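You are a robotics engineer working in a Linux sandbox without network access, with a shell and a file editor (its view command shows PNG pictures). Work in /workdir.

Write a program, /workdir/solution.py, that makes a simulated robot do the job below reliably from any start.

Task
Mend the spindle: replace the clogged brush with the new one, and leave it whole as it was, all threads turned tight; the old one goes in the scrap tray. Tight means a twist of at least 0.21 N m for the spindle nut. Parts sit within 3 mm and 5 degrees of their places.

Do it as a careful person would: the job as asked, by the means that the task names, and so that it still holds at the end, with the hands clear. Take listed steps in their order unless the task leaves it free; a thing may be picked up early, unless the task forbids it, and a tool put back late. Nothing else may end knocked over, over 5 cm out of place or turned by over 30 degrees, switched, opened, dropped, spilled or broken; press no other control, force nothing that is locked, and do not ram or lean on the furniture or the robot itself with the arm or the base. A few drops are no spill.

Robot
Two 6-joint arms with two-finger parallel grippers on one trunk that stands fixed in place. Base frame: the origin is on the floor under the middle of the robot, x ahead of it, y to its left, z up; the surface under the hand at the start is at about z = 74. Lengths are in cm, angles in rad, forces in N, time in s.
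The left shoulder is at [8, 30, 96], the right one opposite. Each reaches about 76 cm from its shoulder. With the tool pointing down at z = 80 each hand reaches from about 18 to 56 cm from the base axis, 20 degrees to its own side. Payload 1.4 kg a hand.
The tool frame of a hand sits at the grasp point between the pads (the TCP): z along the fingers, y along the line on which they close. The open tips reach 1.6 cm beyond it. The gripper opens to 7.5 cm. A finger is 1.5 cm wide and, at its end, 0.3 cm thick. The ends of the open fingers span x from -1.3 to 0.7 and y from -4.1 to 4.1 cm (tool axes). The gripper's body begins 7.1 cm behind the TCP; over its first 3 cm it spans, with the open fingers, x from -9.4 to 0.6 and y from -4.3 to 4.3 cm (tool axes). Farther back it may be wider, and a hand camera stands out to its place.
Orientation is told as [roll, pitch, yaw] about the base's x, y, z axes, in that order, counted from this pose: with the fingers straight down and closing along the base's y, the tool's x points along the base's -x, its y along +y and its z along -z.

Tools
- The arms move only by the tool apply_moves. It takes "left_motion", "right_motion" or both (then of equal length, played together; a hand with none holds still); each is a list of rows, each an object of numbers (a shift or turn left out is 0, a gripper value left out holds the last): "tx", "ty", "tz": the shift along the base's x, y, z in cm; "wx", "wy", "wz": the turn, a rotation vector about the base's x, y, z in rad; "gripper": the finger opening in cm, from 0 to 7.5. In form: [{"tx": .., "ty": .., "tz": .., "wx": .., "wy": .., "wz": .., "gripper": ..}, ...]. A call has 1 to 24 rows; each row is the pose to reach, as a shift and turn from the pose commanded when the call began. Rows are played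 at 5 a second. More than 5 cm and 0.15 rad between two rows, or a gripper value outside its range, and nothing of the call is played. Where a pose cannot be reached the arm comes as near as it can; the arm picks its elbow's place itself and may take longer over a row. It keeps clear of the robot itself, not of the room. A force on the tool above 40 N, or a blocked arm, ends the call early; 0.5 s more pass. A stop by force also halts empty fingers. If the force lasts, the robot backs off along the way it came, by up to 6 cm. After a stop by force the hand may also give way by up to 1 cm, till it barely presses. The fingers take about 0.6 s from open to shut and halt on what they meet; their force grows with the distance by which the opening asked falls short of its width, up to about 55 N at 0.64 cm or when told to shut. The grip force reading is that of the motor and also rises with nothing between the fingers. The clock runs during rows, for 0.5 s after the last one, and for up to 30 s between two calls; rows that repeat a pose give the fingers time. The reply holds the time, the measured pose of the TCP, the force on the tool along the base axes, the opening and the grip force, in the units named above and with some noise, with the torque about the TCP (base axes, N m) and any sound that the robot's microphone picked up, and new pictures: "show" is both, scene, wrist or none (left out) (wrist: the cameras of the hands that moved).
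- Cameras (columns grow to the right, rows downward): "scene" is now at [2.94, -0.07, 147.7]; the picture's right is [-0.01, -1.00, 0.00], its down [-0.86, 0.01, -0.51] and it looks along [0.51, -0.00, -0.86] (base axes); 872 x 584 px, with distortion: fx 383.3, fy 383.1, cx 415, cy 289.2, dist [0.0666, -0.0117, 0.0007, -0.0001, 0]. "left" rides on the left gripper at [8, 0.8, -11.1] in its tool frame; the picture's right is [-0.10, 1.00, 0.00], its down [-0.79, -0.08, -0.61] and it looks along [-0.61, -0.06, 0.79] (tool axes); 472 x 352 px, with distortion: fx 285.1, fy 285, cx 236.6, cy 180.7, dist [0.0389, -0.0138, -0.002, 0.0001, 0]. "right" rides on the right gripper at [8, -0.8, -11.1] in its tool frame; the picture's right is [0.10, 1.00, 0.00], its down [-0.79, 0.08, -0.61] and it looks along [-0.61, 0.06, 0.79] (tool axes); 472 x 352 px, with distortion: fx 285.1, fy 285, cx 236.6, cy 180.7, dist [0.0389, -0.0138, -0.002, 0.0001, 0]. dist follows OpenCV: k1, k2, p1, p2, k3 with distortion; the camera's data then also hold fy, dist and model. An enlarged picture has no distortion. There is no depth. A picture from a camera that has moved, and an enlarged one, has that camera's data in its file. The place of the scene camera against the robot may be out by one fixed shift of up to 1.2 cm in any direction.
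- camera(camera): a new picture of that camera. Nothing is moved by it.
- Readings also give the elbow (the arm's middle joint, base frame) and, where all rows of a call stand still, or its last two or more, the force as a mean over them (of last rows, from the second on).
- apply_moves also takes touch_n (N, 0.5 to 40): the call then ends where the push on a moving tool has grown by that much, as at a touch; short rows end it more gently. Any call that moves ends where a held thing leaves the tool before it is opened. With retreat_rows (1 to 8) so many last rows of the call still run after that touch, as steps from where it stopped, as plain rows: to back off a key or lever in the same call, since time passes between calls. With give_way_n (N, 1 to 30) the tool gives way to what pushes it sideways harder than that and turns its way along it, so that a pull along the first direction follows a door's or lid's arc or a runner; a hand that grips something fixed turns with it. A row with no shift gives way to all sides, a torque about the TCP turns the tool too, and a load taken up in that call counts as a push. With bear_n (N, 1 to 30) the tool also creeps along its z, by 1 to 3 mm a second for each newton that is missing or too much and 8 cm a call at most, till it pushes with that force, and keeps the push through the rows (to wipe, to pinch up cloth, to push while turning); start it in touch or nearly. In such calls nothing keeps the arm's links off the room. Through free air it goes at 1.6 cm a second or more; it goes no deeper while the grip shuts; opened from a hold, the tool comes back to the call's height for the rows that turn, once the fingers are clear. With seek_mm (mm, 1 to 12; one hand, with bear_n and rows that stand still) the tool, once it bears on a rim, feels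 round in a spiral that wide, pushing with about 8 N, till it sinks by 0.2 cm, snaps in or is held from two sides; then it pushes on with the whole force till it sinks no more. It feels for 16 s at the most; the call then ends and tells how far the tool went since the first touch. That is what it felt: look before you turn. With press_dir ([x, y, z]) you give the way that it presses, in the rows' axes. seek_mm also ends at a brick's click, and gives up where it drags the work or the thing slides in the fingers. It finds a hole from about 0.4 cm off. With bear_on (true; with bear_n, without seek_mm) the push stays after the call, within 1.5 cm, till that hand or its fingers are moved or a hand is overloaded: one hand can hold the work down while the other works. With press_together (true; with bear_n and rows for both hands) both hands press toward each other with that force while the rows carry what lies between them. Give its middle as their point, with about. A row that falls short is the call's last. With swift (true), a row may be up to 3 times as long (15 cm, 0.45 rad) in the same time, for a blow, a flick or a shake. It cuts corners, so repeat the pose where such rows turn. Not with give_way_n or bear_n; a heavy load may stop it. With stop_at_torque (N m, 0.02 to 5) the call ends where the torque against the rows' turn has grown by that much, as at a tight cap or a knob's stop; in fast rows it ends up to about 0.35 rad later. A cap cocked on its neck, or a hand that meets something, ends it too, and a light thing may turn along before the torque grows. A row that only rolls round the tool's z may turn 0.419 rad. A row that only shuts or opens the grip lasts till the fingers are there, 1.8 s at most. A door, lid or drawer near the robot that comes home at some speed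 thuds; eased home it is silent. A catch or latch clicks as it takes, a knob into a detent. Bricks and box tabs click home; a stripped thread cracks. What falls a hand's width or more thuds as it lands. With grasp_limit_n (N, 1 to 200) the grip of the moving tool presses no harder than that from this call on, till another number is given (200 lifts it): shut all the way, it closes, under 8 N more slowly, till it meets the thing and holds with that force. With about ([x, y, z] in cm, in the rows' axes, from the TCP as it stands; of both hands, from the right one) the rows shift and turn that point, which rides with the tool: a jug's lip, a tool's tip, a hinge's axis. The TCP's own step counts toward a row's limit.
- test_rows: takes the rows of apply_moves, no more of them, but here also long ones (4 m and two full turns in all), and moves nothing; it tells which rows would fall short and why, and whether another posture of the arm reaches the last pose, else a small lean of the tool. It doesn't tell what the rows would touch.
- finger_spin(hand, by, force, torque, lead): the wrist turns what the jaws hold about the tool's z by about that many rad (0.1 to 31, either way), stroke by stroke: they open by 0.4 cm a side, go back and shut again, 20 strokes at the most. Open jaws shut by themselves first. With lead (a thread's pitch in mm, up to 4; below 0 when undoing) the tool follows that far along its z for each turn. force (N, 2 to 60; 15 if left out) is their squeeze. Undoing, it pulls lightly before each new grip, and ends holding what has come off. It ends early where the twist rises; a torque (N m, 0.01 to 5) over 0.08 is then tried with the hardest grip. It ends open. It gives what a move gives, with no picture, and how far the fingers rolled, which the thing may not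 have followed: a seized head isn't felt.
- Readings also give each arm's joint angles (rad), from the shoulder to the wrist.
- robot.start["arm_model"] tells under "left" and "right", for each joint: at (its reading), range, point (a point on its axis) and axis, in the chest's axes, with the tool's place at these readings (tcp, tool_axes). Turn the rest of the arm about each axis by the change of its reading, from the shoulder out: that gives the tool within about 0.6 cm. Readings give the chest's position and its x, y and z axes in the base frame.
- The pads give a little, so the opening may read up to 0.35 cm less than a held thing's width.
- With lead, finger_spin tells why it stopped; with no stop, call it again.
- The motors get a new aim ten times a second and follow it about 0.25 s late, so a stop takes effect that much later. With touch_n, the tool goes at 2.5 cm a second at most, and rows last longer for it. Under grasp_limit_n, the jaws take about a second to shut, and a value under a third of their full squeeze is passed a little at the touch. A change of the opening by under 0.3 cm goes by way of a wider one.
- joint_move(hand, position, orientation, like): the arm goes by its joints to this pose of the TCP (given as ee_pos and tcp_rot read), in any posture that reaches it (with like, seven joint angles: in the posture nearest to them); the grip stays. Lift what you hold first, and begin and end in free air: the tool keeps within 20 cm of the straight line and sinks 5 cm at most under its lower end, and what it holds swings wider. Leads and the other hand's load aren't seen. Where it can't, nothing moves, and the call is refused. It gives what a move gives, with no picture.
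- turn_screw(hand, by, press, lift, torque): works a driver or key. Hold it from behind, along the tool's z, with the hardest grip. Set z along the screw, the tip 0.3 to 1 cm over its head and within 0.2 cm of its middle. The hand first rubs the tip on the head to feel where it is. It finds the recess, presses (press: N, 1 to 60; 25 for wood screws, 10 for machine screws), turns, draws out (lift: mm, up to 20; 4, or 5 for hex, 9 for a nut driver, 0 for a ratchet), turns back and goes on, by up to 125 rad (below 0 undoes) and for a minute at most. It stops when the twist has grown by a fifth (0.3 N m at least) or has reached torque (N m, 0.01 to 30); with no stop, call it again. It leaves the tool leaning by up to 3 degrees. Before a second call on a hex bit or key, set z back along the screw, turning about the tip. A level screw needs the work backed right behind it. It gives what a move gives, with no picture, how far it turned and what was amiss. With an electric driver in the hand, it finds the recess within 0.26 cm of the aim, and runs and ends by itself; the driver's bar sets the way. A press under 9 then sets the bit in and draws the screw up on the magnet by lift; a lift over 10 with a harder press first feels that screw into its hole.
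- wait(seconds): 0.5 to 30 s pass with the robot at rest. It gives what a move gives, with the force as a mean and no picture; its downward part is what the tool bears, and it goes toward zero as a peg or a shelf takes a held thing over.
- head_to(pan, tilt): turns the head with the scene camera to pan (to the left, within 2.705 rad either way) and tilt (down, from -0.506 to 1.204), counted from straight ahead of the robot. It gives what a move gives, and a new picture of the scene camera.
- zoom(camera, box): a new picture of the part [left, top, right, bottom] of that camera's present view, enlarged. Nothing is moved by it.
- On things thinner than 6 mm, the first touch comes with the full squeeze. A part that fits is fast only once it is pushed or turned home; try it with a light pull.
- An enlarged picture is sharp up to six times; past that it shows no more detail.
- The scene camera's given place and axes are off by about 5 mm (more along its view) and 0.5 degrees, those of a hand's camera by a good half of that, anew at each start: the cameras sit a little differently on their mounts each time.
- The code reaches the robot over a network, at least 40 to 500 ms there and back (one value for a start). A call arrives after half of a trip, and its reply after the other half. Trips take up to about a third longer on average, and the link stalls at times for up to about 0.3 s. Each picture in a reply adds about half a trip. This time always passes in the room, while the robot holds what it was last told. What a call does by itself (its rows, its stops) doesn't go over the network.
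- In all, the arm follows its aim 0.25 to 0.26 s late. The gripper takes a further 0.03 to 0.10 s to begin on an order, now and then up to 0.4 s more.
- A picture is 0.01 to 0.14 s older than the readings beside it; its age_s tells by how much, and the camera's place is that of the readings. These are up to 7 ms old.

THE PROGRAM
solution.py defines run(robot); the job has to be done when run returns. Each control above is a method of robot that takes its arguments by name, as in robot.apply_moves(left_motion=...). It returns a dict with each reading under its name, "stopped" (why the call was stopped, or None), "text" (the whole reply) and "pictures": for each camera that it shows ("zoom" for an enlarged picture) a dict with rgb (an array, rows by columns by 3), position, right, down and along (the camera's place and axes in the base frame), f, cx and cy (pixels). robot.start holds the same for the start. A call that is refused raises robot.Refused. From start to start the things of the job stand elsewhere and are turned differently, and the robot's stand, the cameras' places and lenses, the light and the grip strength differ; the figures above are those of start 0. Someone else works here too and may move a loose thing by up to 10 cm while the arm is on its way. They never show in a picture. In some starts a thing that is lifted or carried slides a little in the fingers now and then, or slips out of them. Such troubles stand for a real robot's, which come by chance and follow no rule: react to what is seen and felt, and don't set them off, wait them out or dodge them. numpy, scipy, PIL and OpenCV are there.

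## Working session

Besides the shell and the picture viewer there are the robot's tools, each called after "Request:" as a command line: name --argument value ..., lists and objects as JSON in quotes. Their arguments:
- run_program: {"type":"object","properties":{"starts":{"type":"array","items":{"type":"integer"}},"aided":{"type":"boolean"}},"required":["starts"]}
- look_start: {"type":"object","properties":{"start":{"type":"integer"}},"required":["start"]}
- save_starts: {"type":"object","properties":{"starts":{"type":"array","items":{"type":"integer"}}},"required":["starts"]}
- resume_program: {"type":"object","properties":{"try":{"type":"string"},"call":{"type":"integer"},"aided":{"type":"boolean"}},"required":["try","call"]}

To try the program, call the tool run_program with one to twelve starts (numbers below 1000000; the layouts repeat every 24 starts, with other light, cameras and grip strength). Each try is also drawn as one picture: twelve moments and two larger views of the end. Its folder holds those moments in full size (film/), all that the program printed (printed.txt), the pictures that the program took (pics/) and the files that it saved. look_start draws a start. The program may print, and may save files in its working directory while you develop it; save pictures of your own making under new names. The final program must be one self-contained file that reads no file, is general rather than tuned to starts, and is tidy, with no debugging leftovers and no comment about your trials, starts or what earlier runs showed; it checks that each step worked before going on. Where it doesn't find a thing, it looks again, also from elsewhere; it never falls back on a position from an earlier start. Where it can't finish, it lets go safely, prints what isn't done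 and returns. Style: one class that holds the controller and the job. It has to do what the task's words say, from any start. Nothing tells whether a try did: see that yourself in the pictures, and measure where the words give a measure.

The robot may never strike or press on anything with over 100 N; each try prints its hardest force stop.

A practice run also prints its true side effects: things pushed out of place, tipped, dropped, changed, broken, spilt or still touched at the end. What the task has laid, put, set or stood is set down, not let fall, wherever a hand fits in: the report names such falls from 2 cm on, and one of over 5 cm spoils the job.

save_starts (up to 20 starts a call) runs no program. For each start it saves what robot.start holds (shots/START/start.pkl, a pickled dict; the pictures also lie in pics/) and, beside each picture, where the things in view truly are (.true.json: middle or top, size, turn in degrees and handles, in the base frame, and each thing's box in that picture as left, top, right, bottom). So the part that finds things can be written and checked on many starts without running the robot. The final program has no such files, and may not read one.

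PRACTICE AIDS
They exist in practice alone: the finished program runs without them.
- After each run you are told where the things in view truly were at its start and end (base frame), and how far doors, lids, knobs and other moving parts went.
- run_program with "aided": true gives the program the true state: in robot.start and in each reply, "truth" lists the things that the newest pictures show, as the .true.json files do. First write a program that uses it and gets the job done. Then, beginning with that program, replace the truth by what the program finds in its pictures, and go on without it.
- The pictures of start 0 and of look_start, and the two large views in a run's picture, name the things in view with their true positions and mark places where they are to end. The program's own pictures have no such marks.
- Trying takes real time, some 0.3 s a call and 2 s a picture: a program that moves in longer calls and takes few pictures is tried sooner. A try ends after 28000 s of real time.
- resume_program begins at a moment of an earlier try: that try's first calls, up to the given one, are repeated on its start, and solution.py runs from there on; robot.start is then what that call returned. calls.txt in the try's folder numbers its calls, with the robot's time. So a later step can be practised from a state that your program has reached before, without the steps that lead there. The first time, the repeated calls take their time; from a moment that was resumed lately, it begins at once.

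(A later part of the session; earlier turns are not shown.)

```bash
cd /workdir && cat src/g_seeing.py
```

```text
    # ------------------------------------------------------------------------ seeing

    def enlarge(self, camera, lens, frame, point, width):
        """An undistorted picture that shows about so many cm around a point."""
        size = np.array(np.shape(lens["rgb"])[1::-1])
        local = carry(inverse(frame), point)
        depth = max(local[2], 1.0)
        half = size / size[0] * np.clip(lens["f"] * width / depth, size[0] / 6, size[0]) / 2
        middle = np.clip([lens["cx"], lens["cy"]] + lens["f"] * local[:2] / depth, half, size - half)
        box = [int(round(value)) for value in np.r_[middle - half, middle + half]]
        return self.call("zoom", camera=camera, box=box)["pictures"]["zoom"]

    def head_view(self, point, width):
        head = self.head
        picture = self.enlarge("scene", head.lens, head.correction @ camera_pose(head.lens), point, width)
        view = make_view(picture, head.correction @ camera_pose(picture), head.mat)
        return without(view, [(x, y, STAND_TOP - 0.5) for x in (5, STAND_EDGE) for y in (-45, 45)])

    def hand_view(self, arm, point, width, mask=True):
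        """The hand camera's view of a point, with the tool's pose at that moment.
        The hand and what it holds are masked, unless told otherwise."""
        picture = self.enlarge(arm.name, arm.lens, self.tool(arm) @ arm.mount, point, width)
        reading = camera_pose(picture) @ inverse(arm.given_mount)
        tool = true_pose(arm, reading)
        view = make_view(picture, tool @ arm.mount, arm.mat)
        view.tool, view.reading = tool, reading
        return without(view, *[carry(tool, block) for block in hand_blocks(self.width(arm)) if mask])

    def view_past_load(self, arm, point, width):
        view = self.hand_view(arm, point, width)
        return without(view, hull_of(arm.held, view.tool @ arm.grip, 0.25))

    def without_known(self, view, but=None):
        """A view in which the spindle's column and the other loose parts are masked."""
        column = [cylinder(self.spindle, max(r0, r1) + 0.1, max(low, 1.2), high)
                  for low, high, r0, r1 in self.spindle_shape().solids]
        hulls = column + [hull_of(each, each.pose, 0.1) for each in self.loose(but)]
        return without(view, *[hull for hull in hulls if carry(inverse(view.pose), hull)[:, 2].min() > 1])

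    def learn_mount(self, arm):
        """Find where the camera truly sits on the hand from how it sees the open fingers."""
        if arm.mount_known:
            return
        view = self.hand_view(arm, self.tool(arm)[:3, 3], 16, mask=False)
        edges = finger_edges(self.width(arm))
        found = fit(view, lambda eye: edges, view.tool, spread(0.3, 0.25 * DEG), view.tool[:3, 3])
        if found.support > 0.65:
            arm.mount, arm.mount_known = inverse(found.pose) @ view.pose, True

    def shaft_point(self, height):
        return carry(self.spindle, [0, 0, height])

    def spindle_shape(self, but=None):
        return stacked(SPINDLE, [each for each in self.parts if each.place == "spindle" and each is not but])

    def sight_spindle(self, arm, view, but=None):
        """Correct the arm's readings by where its camera sees the spindle.  Gives the fit, if any."""
        error, prior = expected_error(arm, view.reading), error_doubt(arm, view.reading) + spread(0.1, 0.4 * DEG)
        found = fit_shape(view, self.spindle_shape(but), self.spindle, prior, view.tool[:3, 3])
        if found.support < 0.5:
            return None
        firmness = np.linalg.inv(found.cov) - np.linalg.inv(prior)
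        measured = twist_between(view.reading, self.spindle @ inverse(found.pose) @ view.tool)
        evidence = np.linalg.inv(found.cov) @ (measured - error) + firmness @ error
        soften = np.linalg.inv(np.eye(6) + firmness @ spread(0.03, 0.08 * DEG))
        add_sighting(arm, view.reading, soften @ firmness, soften @ evidence)
        found.now = true_pose(arm, view.reading) @ inverse(view.tool) @ found.pose
        return found

    def go_to_look(self, arm, point, aside, tilt, back):
        """Bring the open fingers to some cm short of a point, headed so many degrees aside from the way
        to it, or as near to that as the arm reaches.  False if there is no room there."""
        ahead = self.heading_to(arm, point)
        heading = ahead + aside * DEG
        for short in range(15):
            fingertips = point - about(2, heading) @ [back, 0, 0] - about(2, ahead) @ [short, 0, 0]
            goal = hand_over(fingertips, heading, tilt * DEG)
            if self.slack(arm, goal) > 0.05 and self.gaps(goal, hand_balls(WIDE_OPEN)).min() > 2:
                self.travel(arm, goal, WIDE_OPEN, rest=2)
                return True
        return False

    def ready(self, arm):
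        """Have the other arm out of the way, and this one's errors known from looks at the spindle."""
        for other in self.arms:
            if other is not arm:
                self.park(other)
        for height, *stance in [(21, 0, 22, 9), (19, -55, 16, 6), (19, 55, 16, 6),
                                (14, 0, 35, 12), (18, -30, 30, 10), (18, 30, 30, 10)]:
            if len(arm.sightings) < 3 and self.go_to_look(arm, self.shaft_point(height), *stance):
                self.learn_mount(arm)
                view = self.hand_view(arm, self.shaft_point(9), 40)
                if arm.mount_known and self.sight_spindle(arm, view) and arm.mat is None:
                    arm.mat = mat_tone(self.without_known(view), self.free_mat)
        if len(arm.sightings) < 2 or arm.mat is None:
            raise Setback(f"the {arm.name} hand's camera did not find the spindle")

    def inspect_grip(self, arm):
        """See how the held part lies between the fingers.  False if the camera cannot make it out."""
        thing = arm.held
        if self.is_empty(arm):
            raise Setback(f"the {thing.name} has left the fingers")
        if not self.feels(arm, thing.width) or abs(np.cos(upright_tilt(arm.grip) + 26 * DEG)) < np.cos(64 * DEG):
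            return False
        view = self.hand_view(arm, middle_of(thing, self.tool(arm) @ arm.grip), thing.width + 5)
        axes = block_diag(view.tool[:3, :3], view.tool[:3, :3])
        best = None
        for slide, turn in ((0.35, 5), (0.8, 10), (0.8, 25)):
            prior = axes @ spread([slide, 0.06, slide], np.array([1, turn, 1]) * DEG) @ axes.T
            found = fit_part(view, thing, view.tool @ arm.grip, prior, carry(view.tool, FINGERTIP), trust=0.08)
            if found.support > (best.support + 0.05 if best else 0.45):
                best = found
            if best and best.support > 0.62:
                break
        if best:
            arm.grip = squared(thing, inverse(view.tool) @ best.pose)
        return best is not None

    def see_on_shaft(self, arm, thing, *rises):
        """Look for a part on the shaft, near one of these heights above its seat, and note where it is."""
        view = self.hand_view(arm, self.shaft_point(thing.seat - 1 + np.mean(rises)), 17 + np.ptp(rises))
        low, high = thing.seat + min(rises) - 0.3, thing.seat + max(rises) + thing.height + 0.4
        seen = self.sight_spindle(arm, without(view, cylinder(self.spindle, thing.width / 2 + 0.2, low, high)), thing)
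        if seen is None:
            raise Setback("the hand's camera did not find the spindle")
        frames = [seen.pose @ pose(UP * (thing.seat + rise)) for rise in rises]
        prior = spread([0.02, 0.02, 0.35], 0.7 * DEG)
        found = max((fit_shape(view, thing.shape, frame, prior, frame[:3, 3]) for frame in frames),
                    key=lambda each: each.support)
        if found.support < 0.45 or not shows(view, thing, found.pose):
            thing.place = "lost"
            return False
        thing.place, thing.rise = "spindle", carry(inverse(seen.pose), found.pose[:3, 3])[2] - thing.seat
        return True

    def check_on_shaft(self, arm, thing, rise):
        if not self.see_on_shaft(arm, thing, rise):
            raise Setback(f"the {thing.name} is not seen on the shaft")

    def in_tray(self, points):
        return self.tray is not None and (abs(carry(inverse(self.tray), points)[..., :2]) < TRAY_HALF).all()

    def ground(self, point):
        """The spot under a point: on the spindle's plate, in the tray or on the table."""
        on_plate = (abs(carry(inverse(self.spindle), point)[:2]) < SPINDLE.plate[:2]).all()
        return np.r_[point[:2], TABLE + (SPINDLE.plate[3] if on_plate else TRAY_FLOOR * self.in_tray(point))]

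    def see_loose(self, look, thing, point):
        """Look for a part near a point, in a view taken by look(point, width), and note where it is."""
        spot = self.ground(point)
        view = self.without_known(look(spot + UP * thing.height / 2, thing.width + 9), but=thing)
        found = recognise(view, thing, spot)
        if found is None or not shows(view, thing, found):
            thing.place = "lost"
            return False
        thing.place, thing.pose = "tray" if self.in_tray(hull_of(thing, found, -0.6)) else "table", found
        thing.rise = 0.0
        return True

    def check_loose(self, arm, thing, point):
        """See a part near a point from where the hand is; else from elsewhere, and bring the hand back."""
        look, start, opening = partial(self.hand_view, arm), self.tool(arm), self.width(arm)
        if self.see_loose(look, thing, point):
            return
        for aside, tilt in ((0, -20), (-60 * np.sign(arm.base[1]), 0)):
            if self.go_to_look(arm, point + UP * 8, aside, tilt, 1) and self.see_loose(look, thing, point):
                return self.travel(arm, start, min(opening, WIDE_OPEN), rest=2)
        raise Setback(f"the {thing.name} is not where it was")

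    def mat_is_bare(self, arm, spot):
        """Whether the hand's camera sees nothing but the mat where the held part is to go."""
        flat = colour_map(self.without_known(self.view_past_load(arm, spot, 24)))
        other = flat.seen & ~flat.masks["mat"] & (distance_from(spot) < arm.held.width / 2 + 1.2)
        return not patches(other, 3)

    def likely_spots(self, view, thing, cells=True):
        """Spots, not yet tried in vain, where a view shows a patch of a part's colour and size."""
        flat = colour_map(self.without_known(view, but=thing))
        mask = flat.masks[thing.colour] & cells & ~behind(self.leaflet, flat.eye, thing.height)
        size = thing.width * (thing.width + thing.height) / 1.3
        found = [each for each in patches(mask, size / 5) if len(each) * CELL ** 2 < 5 * size]
        found.sort(key=lambda each: abs(np.log(len(each) * CELL ** 2 / size)))
        spots = [footing(flat, each.mean(0), thing.height / 2) for each in found]
        return [spot for spot in spots if not missed(thing, spot)][:4]

    def see_tray(self, view, guess):
        frames = guess @ pose(np.zeros(3), about(2, np.arange(12) * np.pi / 12))
        found = fit_silhouette(view, "yellow", TRAY_CORNERS, frames)
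        if found.support > 0.75:
            self.tray = found.pose
        return found.support > 0.75

    def find_tray(self, look, view):
        """Look closer, by look(point, width), at the yellow patches of a view.  True if one is the tray."""
        flat = colour_map(view)
        found = patches(flat.masks["yellow"] & ~behind(self.leaflet, flat.eye, 0.0), 40)
        guesses = [footing(flat, cells.mean(0), TRAY_RIM / 2) for cells in found[:2]]
        return any(self.see_tray(look(guess, 34), pose(guess)) for guess in guesses)

    def find_spindle(self):
        """Find the spindle with the head camera, and correct that camera's place by it."""
        head, prior = self.head, spread(0.7, np.array([0.3, 0.3, 3]) * DEG)
        for pan, tilt in ((0.0, 1.05), (0.0, 0.92), (0.2, 1.0), (-0.2, 1.0)):
            head.lens = self.call("head_to", pan=pan, tilt=tilt)["pictures"]["scene"]
            view = self.head_view(MAT_MIDDLE, 105)
            view.mat = head.mat = mat_tone(view, np.hypot(MAP_X - MAT_MIDDLE[0], MAP_Y / 2) < 14)
            flat = colour_map(view)
            green = flat.masks["green"] & ~behind(find_leaflet(flat), flat.eye, 0.0)
            for cells in sorted(patches(green, 50), key=lambda each: abs(each[:, 1].mean()))[:3]:
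                middle, _, angle = cv2.minAreaRect(cells.astype(np.float32))
                guess = pose(footing(flat, np.array(middle), 0.8), about(2, ((angle + 45) % 90 - 45) * DEG))
                view = self.head_view(carry(guess, UP * 7), 36)
                found = fit_shape(view, self.spindle_shape(), guess, prior, guess[:3, 3])
                if found.support > 0.5:
                    turn = about(2, np.arctan2(found.pose[1, 0], found.pose[0, 0]))
                    self.spindle = pose(np.r_[found.pose[:2, 3], TABLE], turn)
                    head.correction = self.spindle @ inverse(found.pose)
                    return
        raise Setback("the spindle is not to be seen")

    def survey(self):
        """Find everything: with the head while both arms are out of the way, then, if need be, with the hands."""
        for arm in self.arms:
            self.learn_mount(arm)
            self.park(arm)
        if self.spindle is None:
            self.find_spindle()
        view = self.head_view(MAT_MIDDLE, 105)
        flat = colour_map(view)
        self.leaflet = find_leaflet(flat) or self.leaflet
        self.free_mat = flat.masks["mat"] & ~behind(self.leaflet, flat.eye, 0.0)
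        if self.head.first_tone is None:
            self.head.first_tone = flat.tone
        changed = abs(flat.tone - self.head.first_tone).max(-1) > 0.12
        sought = [each for each in self.parts if each.place != "spindle"]
        for thing in sought:
            thing.place = "lost"
        self.tray = None
        self.find_tray(self.head_view, view)
        for thing in sought:
            spots = self.likely_spots(view, thing, changed if thing in (self.old, self.nut) else True)
            if thing.pose is not None and not missed(thing, middle_of(thing, thing.pose)):
                spots.append(middle_of(thing, thing.pose))
            if not any(self.see_loose(self.head_view, thing, spot) for spot in spots) and spots:
                thing.pose = pose(spots[0])
        if self.tray is None and not any(self.find_tray(*each) for each in self.look_around()):
            raise Setback("the scrap tray is nowhere to be seen")
        for thing in sought:
            if thing.place == "lost" and not self.search(thing):
                thing.missed_at = []
                raise Setback(f"the {thing.name} is nowhere to be seen")

    def nearest_arms(self):
        return sorted(self.arms, key=lambda arm: (not arm.sightings, np.linalg.norm(arm.base - self.shaft_point(0))))

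    def look_around(self, *frames):
        """Take the hand cameras to these frames and around the spindle; gives each camera's look and a wide view."""
        points = [frame[:3, 3] for frame in frames if frame is not None]
        points += [self.shaft_point(0) + [x, y, 0] for x, y in ((7, 0), (-10, 0), (0, -18), (0, 18))]
        for arm in self.nearest_arms():
            self.ready(arm)
            for point, aside in product(points, (0, -60, 60)):
                if self.go_to_look(arm, np.r_[point[:2], TABLE + 14], aside, 0, 5):
                    yield partial(self.hand_view, arm), self.hand_view(arm, point, 90)

    def search(self, thing):
        """Look with the hand cameras for a part that the head did not see: on the shaft, then all around."""
        if not any(each.place == "spindle" and each.seat >= thing.seat for each in self.parts):
            arm = self.nearest_arms()[0]
            self.ready(arm)
            rises = np.arange(0, SHAFT_TIP - thing.seat - 0.3, 0.75)
            for aside in (0, 40):
                if self.go_to_look(arm, self.shaft_point(SHAFT_TIP + 3), aside, 15, 3):
                    if self.see_on_shaft(arm, thing, *rises):
                        return True
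        return any(self.see_loose(look, thing, spot) for look, view in self.look_around(thing.pose, self.tray)
                   for spot in self.likely_spots(view, thing))
```

```bash
cd /workdir && cat src/c_vision.py; cat dev/lean.py dev/reg.py dev/mkset.py
```

```text
def outline(body, eye):
    """Points and tangents of a shape's edges as they can be seen from the eye."""
    pieces = []

    def line(start, end):
        start, end = np.array(start, float), np.array(end, float)
        length = np.linalg.norm(end - start)
        count = int(min(16, 2 + 3 * length))
        share = (np.arange(count)[:, None] + 0.5) / count
        pieces.append((start + share * (end - start), np.tile((end - start) / length, (count, 1))))

    for z, radius, x, y in body.rings:
        count = int(np.clip(32 * radius, 10, 64))
        angle = np.arange(count) * 2 * np.pi / count
        cos, sin = np.cos(angle), np.sin(angle)
        pieces.append((np.c_[x + radius * cos, y + radius * sin, 0 * cos + z], np.c_[-sin, cos, 0 * cos]))
    for low, high, radius in body.walls:
        half = np.arccos(min(1.0, radius / np.hypot(eye[0], eye[1])))
        for angle in np.arctan2(eye[1], eye[0]) + np.array([-half, half]):
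            x, y = radius * np.cos(angle), radius * np.sin(angle)
            line((x, y, low), (x, y, high))
    if body.plate:
        x, y, low, high = body.plate
        for side in (-1, 1):
            z = low if side * eye[0] > x else high
            line((side * x, 0.5 - y, z), (side * x, y - 0.5, z))
            z = low if side * eye[1] > y else high
            line((0.5 - x, side * y, z), (x - 0.5, side * y, z))
    points, tangents = (np.vstack(column) for column in zip(*pieces))
    rays = eye - points
    rays /= np.linalg.norm(rays, axis=1)[:, None]
    probes = points[:, None] + rays[:, None] * np.r_[0.02, 0.1:1:0.1, 1:12:0.25][:, None]
    radial, z = np.hypot(probes[..., 0], probes[..., 1]), probes[..., 2]
    hidden = np.zeros(len(points), bool)
    for low, high, r0, r1 in body.solids:
        limit = r0 + (r1 - r0) * (z - low) / (high - low) - 0.03
        hidden |= ((z > low) & (z < high) & (radial < limit)).any(1)
    return points[~hidden], tangents[~hidden]


# ---------------------------------------------------------------------------- pictures

def make_view(picture, frame, mat):
    """An undistorted picture with its camera's pose and the mat's tone in that camera.
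    Pixels marked in `covered` are ignored."""
    rgb = np.asarray(picture["rgb"], np.uint8)
    tone = cv2.GaussianBlur(16 * np.sqrt(rgb.astype(np.float32)), (0, 0), 0.8)
    grain = float(np.median(np.linalg.norm(tone[:, 1:] - tone[:, :-1], axis=2)))
    return SimpleNamespace(rgb=rgb, tone=tone, faint=max(5.0, 3 * grain), pose=frame, mat=mat, f=picture["f"],
                           centre=np.array([picture["cx"], picture["cy"]]),
                           covered=np.zeros(rgb.shape[:2], bool))


def camera_pose(picture):
    left, _, right = np.linalg.svd(np.array([picture["right"], picture["down"], picture["along"]]).T)
    return pose(picture["position"], left @ right)


def project(view, points):
    local = (np.asarray(points, float) - view.pose[:3, 3]) @ view.pose[:3, :3]
    return view.centre + view.f * local[..., :2] / np.maximum(local[..., 2:], 0.5)


def sample(image, pixels):
    pixels = np.asarray(pixels, np.float32)
    return cv2.remap(image, pixels[..., 0], pixels[..., 1], cv2.INTER_LINEAR)


def in_sight(view, pixels):
    height, width = view.covered.shape
    inside = ((pixels > 3) & (pixels < [width - 4, height - 4])).all(-1)
    index = np.where(inside[..., None], pixels, 0).astype(int)
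    return inside & ~view.covered[index[..., 1], index[..., 0]]


def silhouette(view, points):
    """Mask of the part of a view that the hull of these points takes up."""
    hull = cv2.convexHull(np.clip(project(view, points), -5000, 5000).astype(np.int32))
    return cv2.fillConvexPoly(np.zeros(view.covered.shape, np.uint8), hull, 1) > 0


def cylinder(frame, radius, low, high):
    """Points around both ends of a cylinder on a frame's z axis."""
    rim = about(2, np.arange(16) * np.pi / 8) @ [radius, 0, 0]
    return carry(frame, np.vstack([rim + [0, 0, low], rim + [0, 0, high]]))


def without(view, *hulls):
    """A copy of a view in which these hulls of points are ignored too."""
    covered = np.any([view.covered] + [silhouette(view, points) for points in hulls], axis=0)
    return SimpleNamespace(**{**vars(view), "covered": covered})


def edge_geometry(view, edges, frame, pivot):
    """Pixels and normals of the visible model edges, and how a twist of the model moves them."""
    points, tangents = edges(carry(inverse(frame), view.pose[:3, 3]))
    points, tangents = carry(frame, points), tangents @ frame[:3, :3].T
    pixels = project(view, points)
    along = project(view, points + 0.01 * tangents) - pixels
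    normals = along[:, ::-1] * [1, -1] / (np.linalg.norm(along, axis=1)[:, None] + 1e-9)
    motions = [np.tile(axis, (len(points), 1)) for axis in np.eye(3)]
    motions += [np.cross(axis, points - pivot) for axis in np.eye(3)]
    slopes = np.stack([(project(view, points + 1e-3 * m) - pixels) / 1e-3 for m in motions], axis=2)
    keep = in_sight(view, pixels)
    return pixels[keep], normals[keep], slopes[keep]


def nearest_edges(view, pixels, normals, width):
    """Offset along each normal to the likeliest edge in the picture, and its weight (0 to 1)."""
    steps = np.arange(-int(3 * width) - 3, int(3 * width) + 3.1, 0.5)
    across = pixels[:, None] + normals[:, None] * steps[:, None]
    sideways = (normals[:, ::-1] * [1, -1])[:, None]
    profile = sum(sample(view.tone, across + k * sideways) for k in (-1.5, 0, 1.5)) / 3
    slope = np.linalg.norm(profile[:, 2:] - profile[:, :-2], axis=2)
    before, here, after = slope[:, :-2], slope[:, 1:-1], slope[:, 2:]
    peak = (here >= before) & (here > after)
    offset = steps[2:-2] + peak * 0.25 * (before - after) / np.minimum(before - 2 * here + after, -1e-6)
    weight = peak * here ** 2 / (here ** 2 + view.faint ** 2) * np.exp(-0.5 * (offset / width) ** 2)
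    best = np.arange(len(pixels)), weight.argmax(1)
    return offset[best], weight[best]


def edge_maps(view):
    """For eight directions: how clearly an edge runs across that direction at each pixel."""
    smooth = cv2.GaussianBlur(view.tone, (0, 0), 0.8)
    dx, dy = (cv2.Sobel(smooth, -1, a, 1 - a) / 8 for a in (1, 0))
    xx, yy, xy = (dx * dx).sum(2), (dy * dy).sum(2), (dx * dy).sum(2)
    scale = ~view.covered / (xx + yy + view.faint ** 2)
    cos, sin = (cv2.GaussianBlur((m * scale).astype(np.float32), (0, 0), 1.5) for m in (xx - yy, 2 * xy))
    return np.stack([cos * np.cos(k * np.pi / 4) + sin * np.sin(k * np.pi / 4) for k in range(8)])


def first_guesses(view, edges, frame, doubt, pivot):
    """Twists within the doubt (a covariance) that lay the model's edges roughly on the picture's."""
    pixels, normals, slopes = edge_geometry(view, edges, frame, pivot)
    if len(pixels) < 12:
        return []
    common = slopes.mean(0)
    twists = np.random.default_rng(0).normal(size=(80, 6)) @ np.linalg.cholesky(doubt).T
    twists[0] = 0
    warps = np.einsum("nij,kj->kni", slopes - common, twists)
    count = int(np.clip(6 * (warps ** 2).sum(2).mean(), 8, 80))
    reach = int(np.clip(3 * np.sqrt(np.linalg.eigvalsh(common @ doubt @ common.T)[-1]), 4, 110))
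    pad = reach + 60
    maps = np.pad(edge_maps(view), ((0, 0), (pad, pad), (pad, pad)))
    bins = np.round(np.arctan2(normals[:, 1], normals[:, 0]) * 8 / np.pi).astype(int) % 8
    found = []
    for twist, warp in zip(twists[:count], warps):
        corners = np.round(pixels + np.clip(warp, -55, 55)).astype(int) + pad - reach
        score = sum(maps[b, v:v + 2 * reach + 1, u:u + 2 * reach + 1] for b, (u, v) in zip(bins, corners))
        v, u = np.unravel_index(score.argmax(), score.shape)
        shift = np.linalg.pinv(common[:, :3]) @ (np.array([u, v]) - reach - common @ twist)
        found.append((score.max(), twist + np.r_[shift, 0, 0, 0]))
    return [twist for _, twist in sorted(found, key=lambda item: -item[0])[:3]]


def plainness(view, face, frame):
    """Share of a flat ring on top of a shape in which the picture shows no edge."""
    if face is None:
        return 1.0
    z, inner, outer = face
    pixels = project(view, np.vstack([cylinder(frame, radius, z, z) for radius in (inner, outer)]))
    pixels = pixels[in_sight(view, pixels)]
    if len(pixels) == 0:
        return 0.0
    around = sample(view.tone, pixels[:, None] + [(1.5, 0), (0, 1.5), (-1.5, 0), (0, -1.5)])
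    return float((np.linalg.norm(np.ptp(around, axis=1), axis=1) < 1.6 * view.faint).mean())


def fit(view, edges, frame, prior, pivot, face=None):
    """Fit a model to a view.  edges(eye) gives its visible edges, frame its expected pose and
    prior the covariance of that pose as a twist about the pivot.  The result's support is the
    share of the model's edges that the picture confirms."""
    firmness = np.linalg.inv(prior)
    best = SimpleNamespace(pose=frame, twist=np.zeros(6), cov=prior, support=0.0, merit=-np.inf)
    for narrowing in (1.0, 0.25, 0.06):
        start = best
        for guess in first_guesses(view, edges, start.pose, narrowing * prior, pivot + start.twist[:3]):
            twist = start.twist + guess
            for width in (2.5, 2.0, 1.5, 1.2, 1.0, 1.0, 1.0):
                pixels, normals, slopes = edge_geometry(view, edges, twisted(frame, twist, pivot),
                                                        pivot + twist[:3])
                if len(pixels) < 12:
                    break
                offset, weight = nearest_edges(view, pixels, normals, width)
                rows = np.einsum("ni,nij->nj", normals, slopes)
                cov = np.linalg.inv(rows.T @ (rows * weight[:, None]) + firmness)
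                twist = twist + cov @ (rows.T @ (weight * offset) - firmness @ twist)
            else:
                found = twisted(frame, twist, pivot)
                support = weight.mean() * min(1.0, plainness(view, face, found) / 0.7)
                merit = support - 0.002 * twist @ firmness @ twist
                if merit > best.merit:
                    best = SimpleNamespace(pose=found, twist=twist, cov=cov, support=support, merit=merit)
    return best


def fit_shape(view, body, frame, prior, pivot):
    return fit(view, lambda eye: outline(body, eye), frame, prior, pivot, body.face)


def log_tone(rgb, blur):
    return np.log(cv2.GaussianBlur(rgb, (0, 0), blur) + 8.0)


def colours(tone):
    """Masks of the colours that matter, from log tones counted from the mat's."""
    red, blue, bright = tone[..., 0] - tone[..., 1], tone[..., 2] - tone[..., 1], tone[..., 1]
    grey = (red > 0.035) & (red < 0.22) & (blue < 0.02) & (blue > -0.25) & (red - blue > 0.085)
    return dict(
        mat=(abs(red) < 0.05) & (abs(blue) < 0.08) & (red - blue < 0.085),
        grey=grey, dark=grey & (bright < 0.3), white=grey & (bright > 0.25),
        green=(red > -0.1) & (red < 0.045) & (blue < -0.15) & (blue > -0.6),
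        yellow=(red > 0.12) & (red < 0.6) & (blue < -0.6),
        red=(red > 0.4) & (blue > -0.6),
        blue=(red < -0.2) & (blue > 0.18))


def fit_silhouette(view, colour, points, frames):
    """Slide and turn the hull of a body's points over the table, from the best of these frames,
    till it covers a patch of its colour.  The result's support tells how well the two agree."""
    scale = view.f / np.linalg.norm(frames[0][:3, 3] - view.pose[:3, 3])
    masks = colours(log_tone(view.rgb, 0.08 * scale) - view.mat)
    weight = np.where(masks[colour], 1.0, np.where(masks["grey"], -0.2, -1.0)) * ~view.covered

    def loss(frame):
        return -weight[silhouette(view, carry(frame, points))].sum()

    frame = min(frames, key=loss)
    moves = np.vstack([np.zeros(6), np.diag([1, 1, 0, 0, 0, 0.2]), -np.diag([1, 1, 0, 0, 0, 0.2])])
    moves = moves[[0, 1, 2, 6, 7, 8, 12]]
    for size in (1.0, 1.0, 1.0, 0.6, 0.6, 0.6, 0.3, 0.3, 0.3, 0.3, 0.1, 0.1, 0.1, 0.1):
        frame = min(twisted(frame, size * moves, carry(frame, points.mean(0))), key=loss)
    inside = silhouette(view, carry(frame, points))
    near = cv2.distanceTransform(np.uint8(~inside), cv2.DIST_L2, 3) < scale
    either = (inside & (weight < -0.5)) | (near & (weight > 0))
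    support = (inside & (weight > 0)).sum() / (either.sum() + scale ** 2)
    return SimpleNamespace(pose=frame, gain=-loss(frame), support=support)
from ls import *
import time
N=[s for s in S if s['name']=='spindle nut' and near(s) and s['truth']['tilt'] not in (0,1,180,179)]
print(len(N),sum(s['truth']['tilt']==61 for s in N))
N=[s for s in N if s['truth']['tilt']==61][:24]+[s for s in N if s['truth']['tilt']!=61]
for s in N[int(sys.argv[1])::2]:
    th=P(s['name']); v=V(s); t=time.time(); r=recognise(v,th,s['spot']); ok=r is not None and shows(v,th,r)
    print(s['tag'],s['cam'],'was',s['res'],'true',s['truth']['tilt'],'dist %.0f'%np.linalg.norm(v.pose[:3,3]-s['spot']),'->',ok,r is not None and ('%.0f'%(np.arccos(np.clip(r[2,2],-1,1))/DEG),'%.0f'%(np.arctan2(r[1,2],r[0,2])/DEG),(middle_of(th,r)-s['truth']['centre']).round(1).tolist()),'%.1fs'%(time.time()-t),flush=True)
from ls import *
N=[s for s in S if not (s['tag'].startswith('018:27') and 181<int(s['tag'].split('#')[1])<250)]
for s in N[int(sys.argv[1])::2]:
    th=P(s['name']); v=V(s); r=recognise(v,th,s['spot']); ok=r is not None and shows(v,th,r)
    if not near(s):
        if ok: print('FALSE+',s['tag'],s['name'],s['cam'],middle_of(th,r),s['truth'] and s['truth']['centre'],'tip %.0f'%(np.arccos(r[2,2])/DEG),flush=True)
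    elif not ok: print('MISS',s['tag'],s['name'],s['cam'],'was',s['res'],r is not None,flush=True)
    else:
        tip=np.arccos(np.clip(r[2,2],-1,1))/DEG; t=s['truth']['tilt']; e=abs(tip-t) if th.underside else min(abs(tip-t),abs(180-tip-t))
        if e>8 or t==90: print('TIP',s['tag'],s['name'],s['cam'],'%.0f'%tip,t,'facing %.2f'%facing(v,th,r),flush=True)
# collect every recognise() call with its truth -> /tmp/loose.pkl
from util import *
import os
S=[]
exec(''.join(open(p).read() for p in sorted(glob.glob('/workdir/src/[a-e]_*.py'))))
for d in sorted(sum([glob.glob(f'/workdir/runs/{int(r):03d}_*') for r in sys.argv[1:]],[])):
    D=pickle.load(open(d+'/log.pkl','rb')); L=D['log']; done=set()
    mats={}
    def mat_of(cam):
        if cam not in mats:
            w=dict(min([q for e in L for q in e['pics'].values() if e['kw'].get('camera')==cam][:8],key=lambda q:q['f'])); w['rgb']=cv2.imdecode(w['rgb'],1)
            mats[cam]=mat_tone(make_view(w,camera_pose(w),None),np.hypot(MAP_X-38,MAP_Y/2)<14)
        return mats[cam]
    lines=[l.split() for l in open(d+'/dev.txt') if ' see_loose ' in l]
    names={int(l[0][1:]):(l[2]+' '+l[3],l[4]) for l in lines}
    for f in D['fits']:
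        if f['who'] not in ('recognise','fit_part') or f['n'] in done or f['n'] not in names: continue
        done.add(f['n']); e=L[f['pic']]; p=list(e['pics'].values())[0]; name,res=names[f['n']]
        t=e['truth']; t=t['things'] if isinstance(t,dict) else t; t=[x for x in t if x['name']==name]
        S.append(dict(tag=os.path.basename(d).replace('_start',':')+'#%d'%f['n'],name=name,res=res,cam=e['kw']['camera'],pic=p,pose=f['pose'],covered=f['covered'],spot=f['frame'][:3,3],truth=t[0] if t else None,mat=f['mat'] if 'mat' in f else mat_of(e['kw']['camera'])))
pickle.dump(S,open('/tmp/loose.pkl','wb')); print(len(S))
```

```bash
cd /workdir && cat src/f_control.py
```

```text
# ---------------------------------------------------------------------------- the job

PITCH, THREAD_LENGTH = 0.125, 0.75
TIGHT_ENOUGH, TIGHTEN_TO = 0.32, 0.40
FULL_GRIP, TURNING_GRIP, CARRYING_GRIP = 200, 30, 14
LEAST_TILT, MOST_TILT = -38 * DEG, 45 * DEG
USUAL_TILTS = np.array([12, 16, 20, 25, 30, 35]) * DEG
ALL_TILTS = np.r_[LEAST_TILT, np.array([-30, -20, -10, 0, 6]) * DEG, USUAL_TILTS, 40 * DEG, MOST_TILT]
ASIDES = np.arange(-90, 91, 10) * DEG
ROUNDS, STEPS, RETRIES = 16, 20, 4


class Setback(Exception):
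    """A step did not work as planned; the job looks around and carries on from what it sees."""


def part(name, body, colour, width, height, seat, depth, place="spindle", goal="spindle", underside=None):
    """A round part.  Its seat is its height on the spindle; the fingertips reach to a depth below its middle.
    Its place is one of spindle, hand, table, tray and lost; rise is how high it sits above its seat;
    missed_at lists the points where a hand has reached for it without picking it up."""
    return SimpleNamespace(name=name, shape=body, underside=underside, colour=colour, width=width, height=height,
                           seat=seat, depth=depth, opening=min(WIDE_OPEN, width + 2.6), goal=goal,
                           place=place, pose=None, rise=0.0, missed_at=[])


def missed(thing, spot):
    return any(np.linalg.norm(spot[:2] - each) < 1 for each in thing.missed_at)


def tilt_cost(tilt, tip):
    """Cost of an unusual tilt of the hand, and of a tip with which a part has to be put down."""
    return 3 * (np.hypot(1, (tilt / DEG - 12) / 16) - 1) + 0.3 * abs(tip) / DEG


class SpindleJob:
    def __init__(self, robot):
        self.robot = robot
        self.readings = dict(robot.start)
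        self.arms = [self.describe_arm(name) for name in ("left", "right")]
        self.new = part("new brush", BRUSH_SHAPE, "red", 5.43, 4.0, 9.2, 0.8, place="lost")
        self.old = part("clogged brush", BRUSH_SHAPE, "dark", 5.43, 4.0, 9.2, 0.8, goal="tray")
        self.flange = part("clamp flange", FLANGE_SHAPE, "blue", 4.1, 1.1, 13.2, 0.35)
        self.nut = part("spindle nut", NUT_SHAPE, "grey", 2.75, 1.6, 14.3, 0.4, underside=NUT_UNDERSIDE)
        self.parts = [self.new, self.old, self.flange, self.nut]
        self.head = SimpleNamespace(lens=None, correction=np.eye(4), mat=None, first_tone=None)
        self.spindle = self.tray = self.leaflet = self.free_mat = None
        self.tight = False

    # ------------------------------------------------------------------------ moving

    def describe_arm(self, name):
        points = np.array(self.readings["arm_model"][name]["point"]) + self.readings["chest position"]
        arm = SimpleNamespace(name=name, base=np.r_[points[0, :2], points[1, 2]], sightings=[],
                              held=None, grip=None, mat=None, mount_known=False,
                              lens=self.readings["pictures"][name])
        arm.aim = self.reading(arm)
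        arm.mount = arm.given_mount = inverse(arm.aim) @ camera_pose(arm.lens)
        return arm

    def call(self, control, **arguments):
        reply = getattr(self.robot, control)(**arguments)
        self.readings.update(reply)
        return reply

    def reading(self, arm):
        roll, pitch, yaw = self.readings[arm.name + "_tcp_rot"]
        turn = about(2, yaw) @ about(1, pitch) @ about(0, roll) @ FINGERS_DOWN
        return pose(self.readings[arm.name + "_ee_pos"], turn)

    def tool(self, arm):
        return true_pose(arm, self.reading(arm))

    def width(self, arm):
        return self.readings[arm.name + "_grip_width"]

    def twist_felt(self, arm):
        """The torque about the vertical that the hand feels, positive when it is held back tightening."""
        return self.readings[arm.name + "_wrist_torque"][2]

    def play(self, arm, readings, opening=None, **options):
        """Move from the arm's last aim through these readings, one a row.  Tells why it stopped, if it did."""
        size = int(np.ceil(len(readings) / np.ceil(len(readings) / 24)))
        for first in range(0, len(readings), size):
            batch = readings[first:first + size]
            rows = [dict(zip(("tx", "ty", "tz", "wx", "wy", "wz"), map(float, twist_between(arm.aim, row))))
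                    for row in batch]
            if opening is not None:
                rows[0]["gripper"] = float(opening)
            stopped = self.call("apply_moves", **{arm.name + "_motion": rows}, **options)["stopped"]
            arm.aim = self.reading(arm) if stopped else batch[-1]
            if stopped:
                return stopped
        return None

    def glide(self, arm, *tools, pace=3.0, rest=0, **options):
        """Move straight from pose to pose at pace cm a row, then stand still for some rows."""
        rows = [arm.aim]
        for tool in tools:
            goal = reading_for(arm, tool)
            twist = twist_between(rows[-1], goal)
            length = max(np.linalg.norm(twist[:3]) / pace, np.linalg.norm(twist[3:]) / 0.14)
            rows += list(straight(rows[-1], goal, eased(length)))
        return self.play(arm, rows[1:] + rows[-1:] * rest, **options)

    def nudge(self, arm, shift, pace=0.5, rest=2, **options):
        """Shift the arm's aim, keeping whatever load it has."""
        shares = eased(np.linalg.norm(shift) / pace)
        rows = [shifted(arm.aim, share * np.asarray(shift)) for share in shares]
        return self.play(arm, rows + rows[-1:] * rest, **options)

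    def open_hand(self, arm, opening):
        self.play(arm, [arm.aim] * 2, opening)
        arm.held = None

    def shut_hand(self, arm, thing, force, width=None):
        self.play(arm, [arm.aim] * 3, 0, grasp_limit_n=force)
        if not self.feels(arm, width or thing.width):
            raise Setback(f"the fingers did not shut on the {thing.name}")

    def squeeze(self, arm, force):
        if self.play(arm, [arm.aim] * 2, 0, grasp_limit_n=force) or self.is_empty(arm):
            raise Setback(f"the {arm.held.name} has left the fingers")

    def feels(self, arm, width):
        return -0.45 < self.width(arm) - width < 0.3

    def is_empty(self, arm):
        """Whether the fingers press on nothing, or only on each other or the shaft."""
        pressing = self.readings[arm.name + "_grip_force"] > 4
        return not pressing or self.width(arm) < (1.5 if self.around_shaft(arm) else 0.6)

    def lowest(self, arm):
        """The height above the table of the lowest point of the hand and its load."""
        return self.headroom(self.tool(arm), self.riders(arm, None))

    def around_shaft(self, arm):
        """Whether the fingers or their load are not yet clear above the shaft."""
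        aside = (carry(self.tool(arm), FINGERTIP) - self.shaft_point(0))[:2]
        return np.linalg.norm(aside) < 3 and self.lowest(arm) < SHAFT_TIP + 0.5

    def back_off(self, arm):
        """Rise straight up till the hand and its load are clear of the shaft, or of the table."""
        rise = (SHAFT_TIP + 1.4 if self.around_shaft(arm) else 4.8) - self.lowest(arm)
        if rise > 0.5:
            self.glide(arm, shifted(self.tool(arm), UP * rise), pace=1.2, rest=2)

    def loose(self, but=None):
        return [each for each in self.parts if each.place in ("table", "tray") and each is not but]

    def gaps(self, tools, balls, taking=None):
        """Least distance of balls that ride on the tool from each thing in the room, the spindle's column first."""
        points = balls[:, :3] @ np.swapaxes(tools[..., :3, :3], -1, -2) + tools[..., None, :3, 3]
        height = points[..., 2] - TABLE

        def post(point, radius, top):
            return np.maximum(np.linalg.norm(points[..., :2] - point[:2], axis=-1) - radius, height - top)

        def box(frame, half):
            return (abs(carry(inverse(frame), points)[..., :2]) - half).max(-1)

        column = [(4.0, 6.8), (2.0, 9.2), (0.6, SHAFT_TIP)]
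        column += [(each.width / 2, each.seat + each.rise + each.height) for each in self.parts
                   if each.place in ("spindle", "lost") and each is not taking]
        plate = [np.maximum(box(self.spindle, SPINDLE.plate[:2]), height - SPINDLE.plate[3])]
        plate += [post(carry(self.spindle, [x, y, 0]), 0.6, 1.55) for x, y in BOLTS]
        gaps = [np.min([post(self.shaft_point(0), *level) for level in column], axis=0), np.min(plate, axis=0),
                np.maximum(points[..., 0] - STAND_EDGE, points[..., 2] - STAND_TOP)]
        for each in self.loose(but=taking):
            hull, middle = hull_of(each, each.pose, 0.0), middle_of(each, each.pose)
            gaps.append(post(middle, np.linalg.norm((hull - middle)[:, :2], axis=1).max(), hull[:, 2].max() - TABLE))
        if self.tray is not None:
            gaps.append(np.maximum(abs(box(self.tray, TRAY_HALF) + 0.15) - 0.15, height - TRAY_RIM))
        if self.leaflet is not None:
            local = carry(inverse(self.leaflet.pose), points)
            face = height * np.sin(LEAFLET_LEAN) - (local[..., 0] + 0.7) * np.cos(LEAFLET_LEAN)
            gaps.append(np.max([face, height - 27, abs(local[..., 1]) - self.leaflet.half], axis=0))
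        return np.stack([(gap - balls[:, 3]).min(-1) for gap in gaps], axis=-1)

    def headroom(self, tools, balls):
        """Least height of balls that ride on the tool above the table."""
        return (tools[..., 2, :3] @ balls[:, :3].T - balls[:, 3]).min(-1) + tools[..., 2, 3] - TABLE

    def slack(self, arm, tools):
        return posture(arm.base, reading_for(arm, tools)).slack

    def riders(self, arm, opening):
        """Balls that fill out the hand and the underside of what it holds."""
        balls = hand_balls(max(self.width(arm), opening or 0))
        if arm.held is None:
            return balls
        rim = cylinder(arm.grip, arm.held.width / 2 - 0.5, 0.5, arm.held.height - 0.5)[::2]
        ends = carry(arm.grip, [[0, 0, 0.5], [0, 0, arm.held.height - 0.5]])
        return np.vstack([balls, np.c_[np.vstack([rim, ends]), np.full(len(rim) + 2, 0.5)]])

    def heading_to(self, arm, point):
        return float(np.arctan2(point[1] - arm.base[1], point[0] - arm.base[0]))

    def hand_heading(self, arm):
        return heading_of(self.tool(arm))

    def route(self, arm, goal, balls, easing):
        """Tool poses, one a row, on the best clear way to a pose; None if there is none.  A held part is
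        kept low over the table.  easing (0 to 1) tells how far the hand takes an easy tilt on the way."""
        ends = np.array([true_pose(arm, arm.aim), goal])
        angles = Rotation.from_matrix(ends[:, :3, :3] @ FINGERS_DOWN).as_euler("xyz")
        ahead = np.array([self.heading_to(arm, end[:3, 3]) for end in ends])
        angles[:, 2] = ahead + wrap(angles[:, 2] - ahead)

        def tools_at(ways):
            """Poses for rows of: the share of the way across, the height, a pull toward the shoulder."""
            blend = np.c_[1 - ways[:, 0], ways[:, 0]]
            points, turns = blend @ ends[:, :3, 3], blend @ angles
            turns[:, 1] -= easing * np.sin(np.pi * ways[:, 0]) ** 0.5 * (turns[:, 1] + 20 * DEG)
            back = (arm.base - points)[:, :2]
            points = np.c_[points[:, :2] + back * (ways[:, 2] / np.linalg.norm(back, axis=1))[:, None], ways[:, 1]]
            return pose(points, Rotation.from_euler("xyz", turns).as_matrix() @ FINGERS_DOWN)

        across = np.linalg.norm(ends[1, :2, 3] - ends[0, :2, 3])
        shares = np.linspace(0, 1, 2 + int(max(across / 1.6, np.ptp(angles, axis=0).max() / 0.12, 16 * easing)))
        heights = np.unique(np.r_[TABLE + np.arange(3, 28, 1.5), ends[:, 2, 3]])
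        grid = np.stack(np.meshgrid(shares, heights, np.arange(0, 12.1, 2), indexing="ij"), axis=-1)
        first, last = (0, heights.searchsorted(ends[0, 2, 3]), 0), (-1, heights.searchsorted(ends[1, 2, 3]), 0)
        tools = tools_at(grid.reshape(-1, 3)).reshape(grid.shape[:3] + (4, 4))
        gaps, slack, above = self.gaps(tools, balls), self.slack(arm, tools), self.headroom(tools, balls)
        cost = 1 + 3 * (np.maximum(0, 1.8 - gaps) ** 2).sum(-1) + 40 * np.maximum(0, 0.08 - slack)
        cost += abs(above - 4.5) / 3 if arm.held else np.maximum(0, 7 - above) / 2
        cost[(gaps < np.minimum(0.5, np.minimum(gaps[first], gaps[last]) - 0.1)).any(-1)
             | (slack < min(0.0, slack[first], slack[last])) | (above < min(1.5, above[first], above[last]))] = np.inf
        way = cheapest_way(tools[..., :3, 3], cost, first, last)
        if way is None:
            return None
        way = grid[tuple(way.T)]
        way[1:-1] = gaussian_filter1d(way, 0.7, axis=0, mode="nearest")[1:-1]
        way = np.array([np.interp(np.arange(0, len(way) - 0.99, 0.125), np.arange(len(way)), each) for each in way.T])
        tools = tools_at(way.T)
        steps = np.array([twist_between(a, b) for a, b in zip(tools, tools[1:])])
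        rows = np.maximum(np.linalg.norm(steps[:, :3], axis=1) / (2.0 if arm.held else 3.2),
                          np.linalg.norm(steps[:, 3:], axis=1) / 0.12)
        reached = np.r_[0, np.cumsum(rows + 1e-6)]
        return tools[np.minimum(reached.searchsorted(eased(reached[-1]) * reached[-1]), len(tools) - 1)]

    def travel(self, arm, goal, opening=None, rest=0):
        """Go to a pose by a clear way within reach."""
        self.back_off(arm)
        if self.around_shaft(arm):
            raise Setback("the hand does not come clear of the shaft")
        balls = self.riders(arm, opening)
        tools = self.route(arm, goal, balls, 0)
        if tools is None:
            tools = self.route(arm, goal, balls, 1)
        if tools is None:
            raise Setback("there is no clear way for the hand")
        rows = list(reading_for(arm, tools))
        stopped = self.play(arm, rows + rows[-1:] * rest, opening)
        if stopped:
            raise Setback(f"the hand was stopped on its way ({stopped})")
        lag = twist_between(arm.aim, self.reading(arm))
        if rest:
            arm.aim = twisted(arm.aim, lag * (1.0 if np.linalg.norm(lag[:3]) > 1.5 else 0.2))

    def park(self, arm):
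        heading = np.sign(arm.base[1]) * 30 * DEG
        goal = hand_over(arm.base + about(2, heading) @ [23, 0, 0], heading, 10 * DEG)
        if np.linalg.norm(self.tool(arm)[:3, 3] - goal[:3, 3]) < 4:
            return
        if self.spindle is None:
            self.glide(arm, goal, pace=4.0)
        else:
            self.travel(arm, goal)
```

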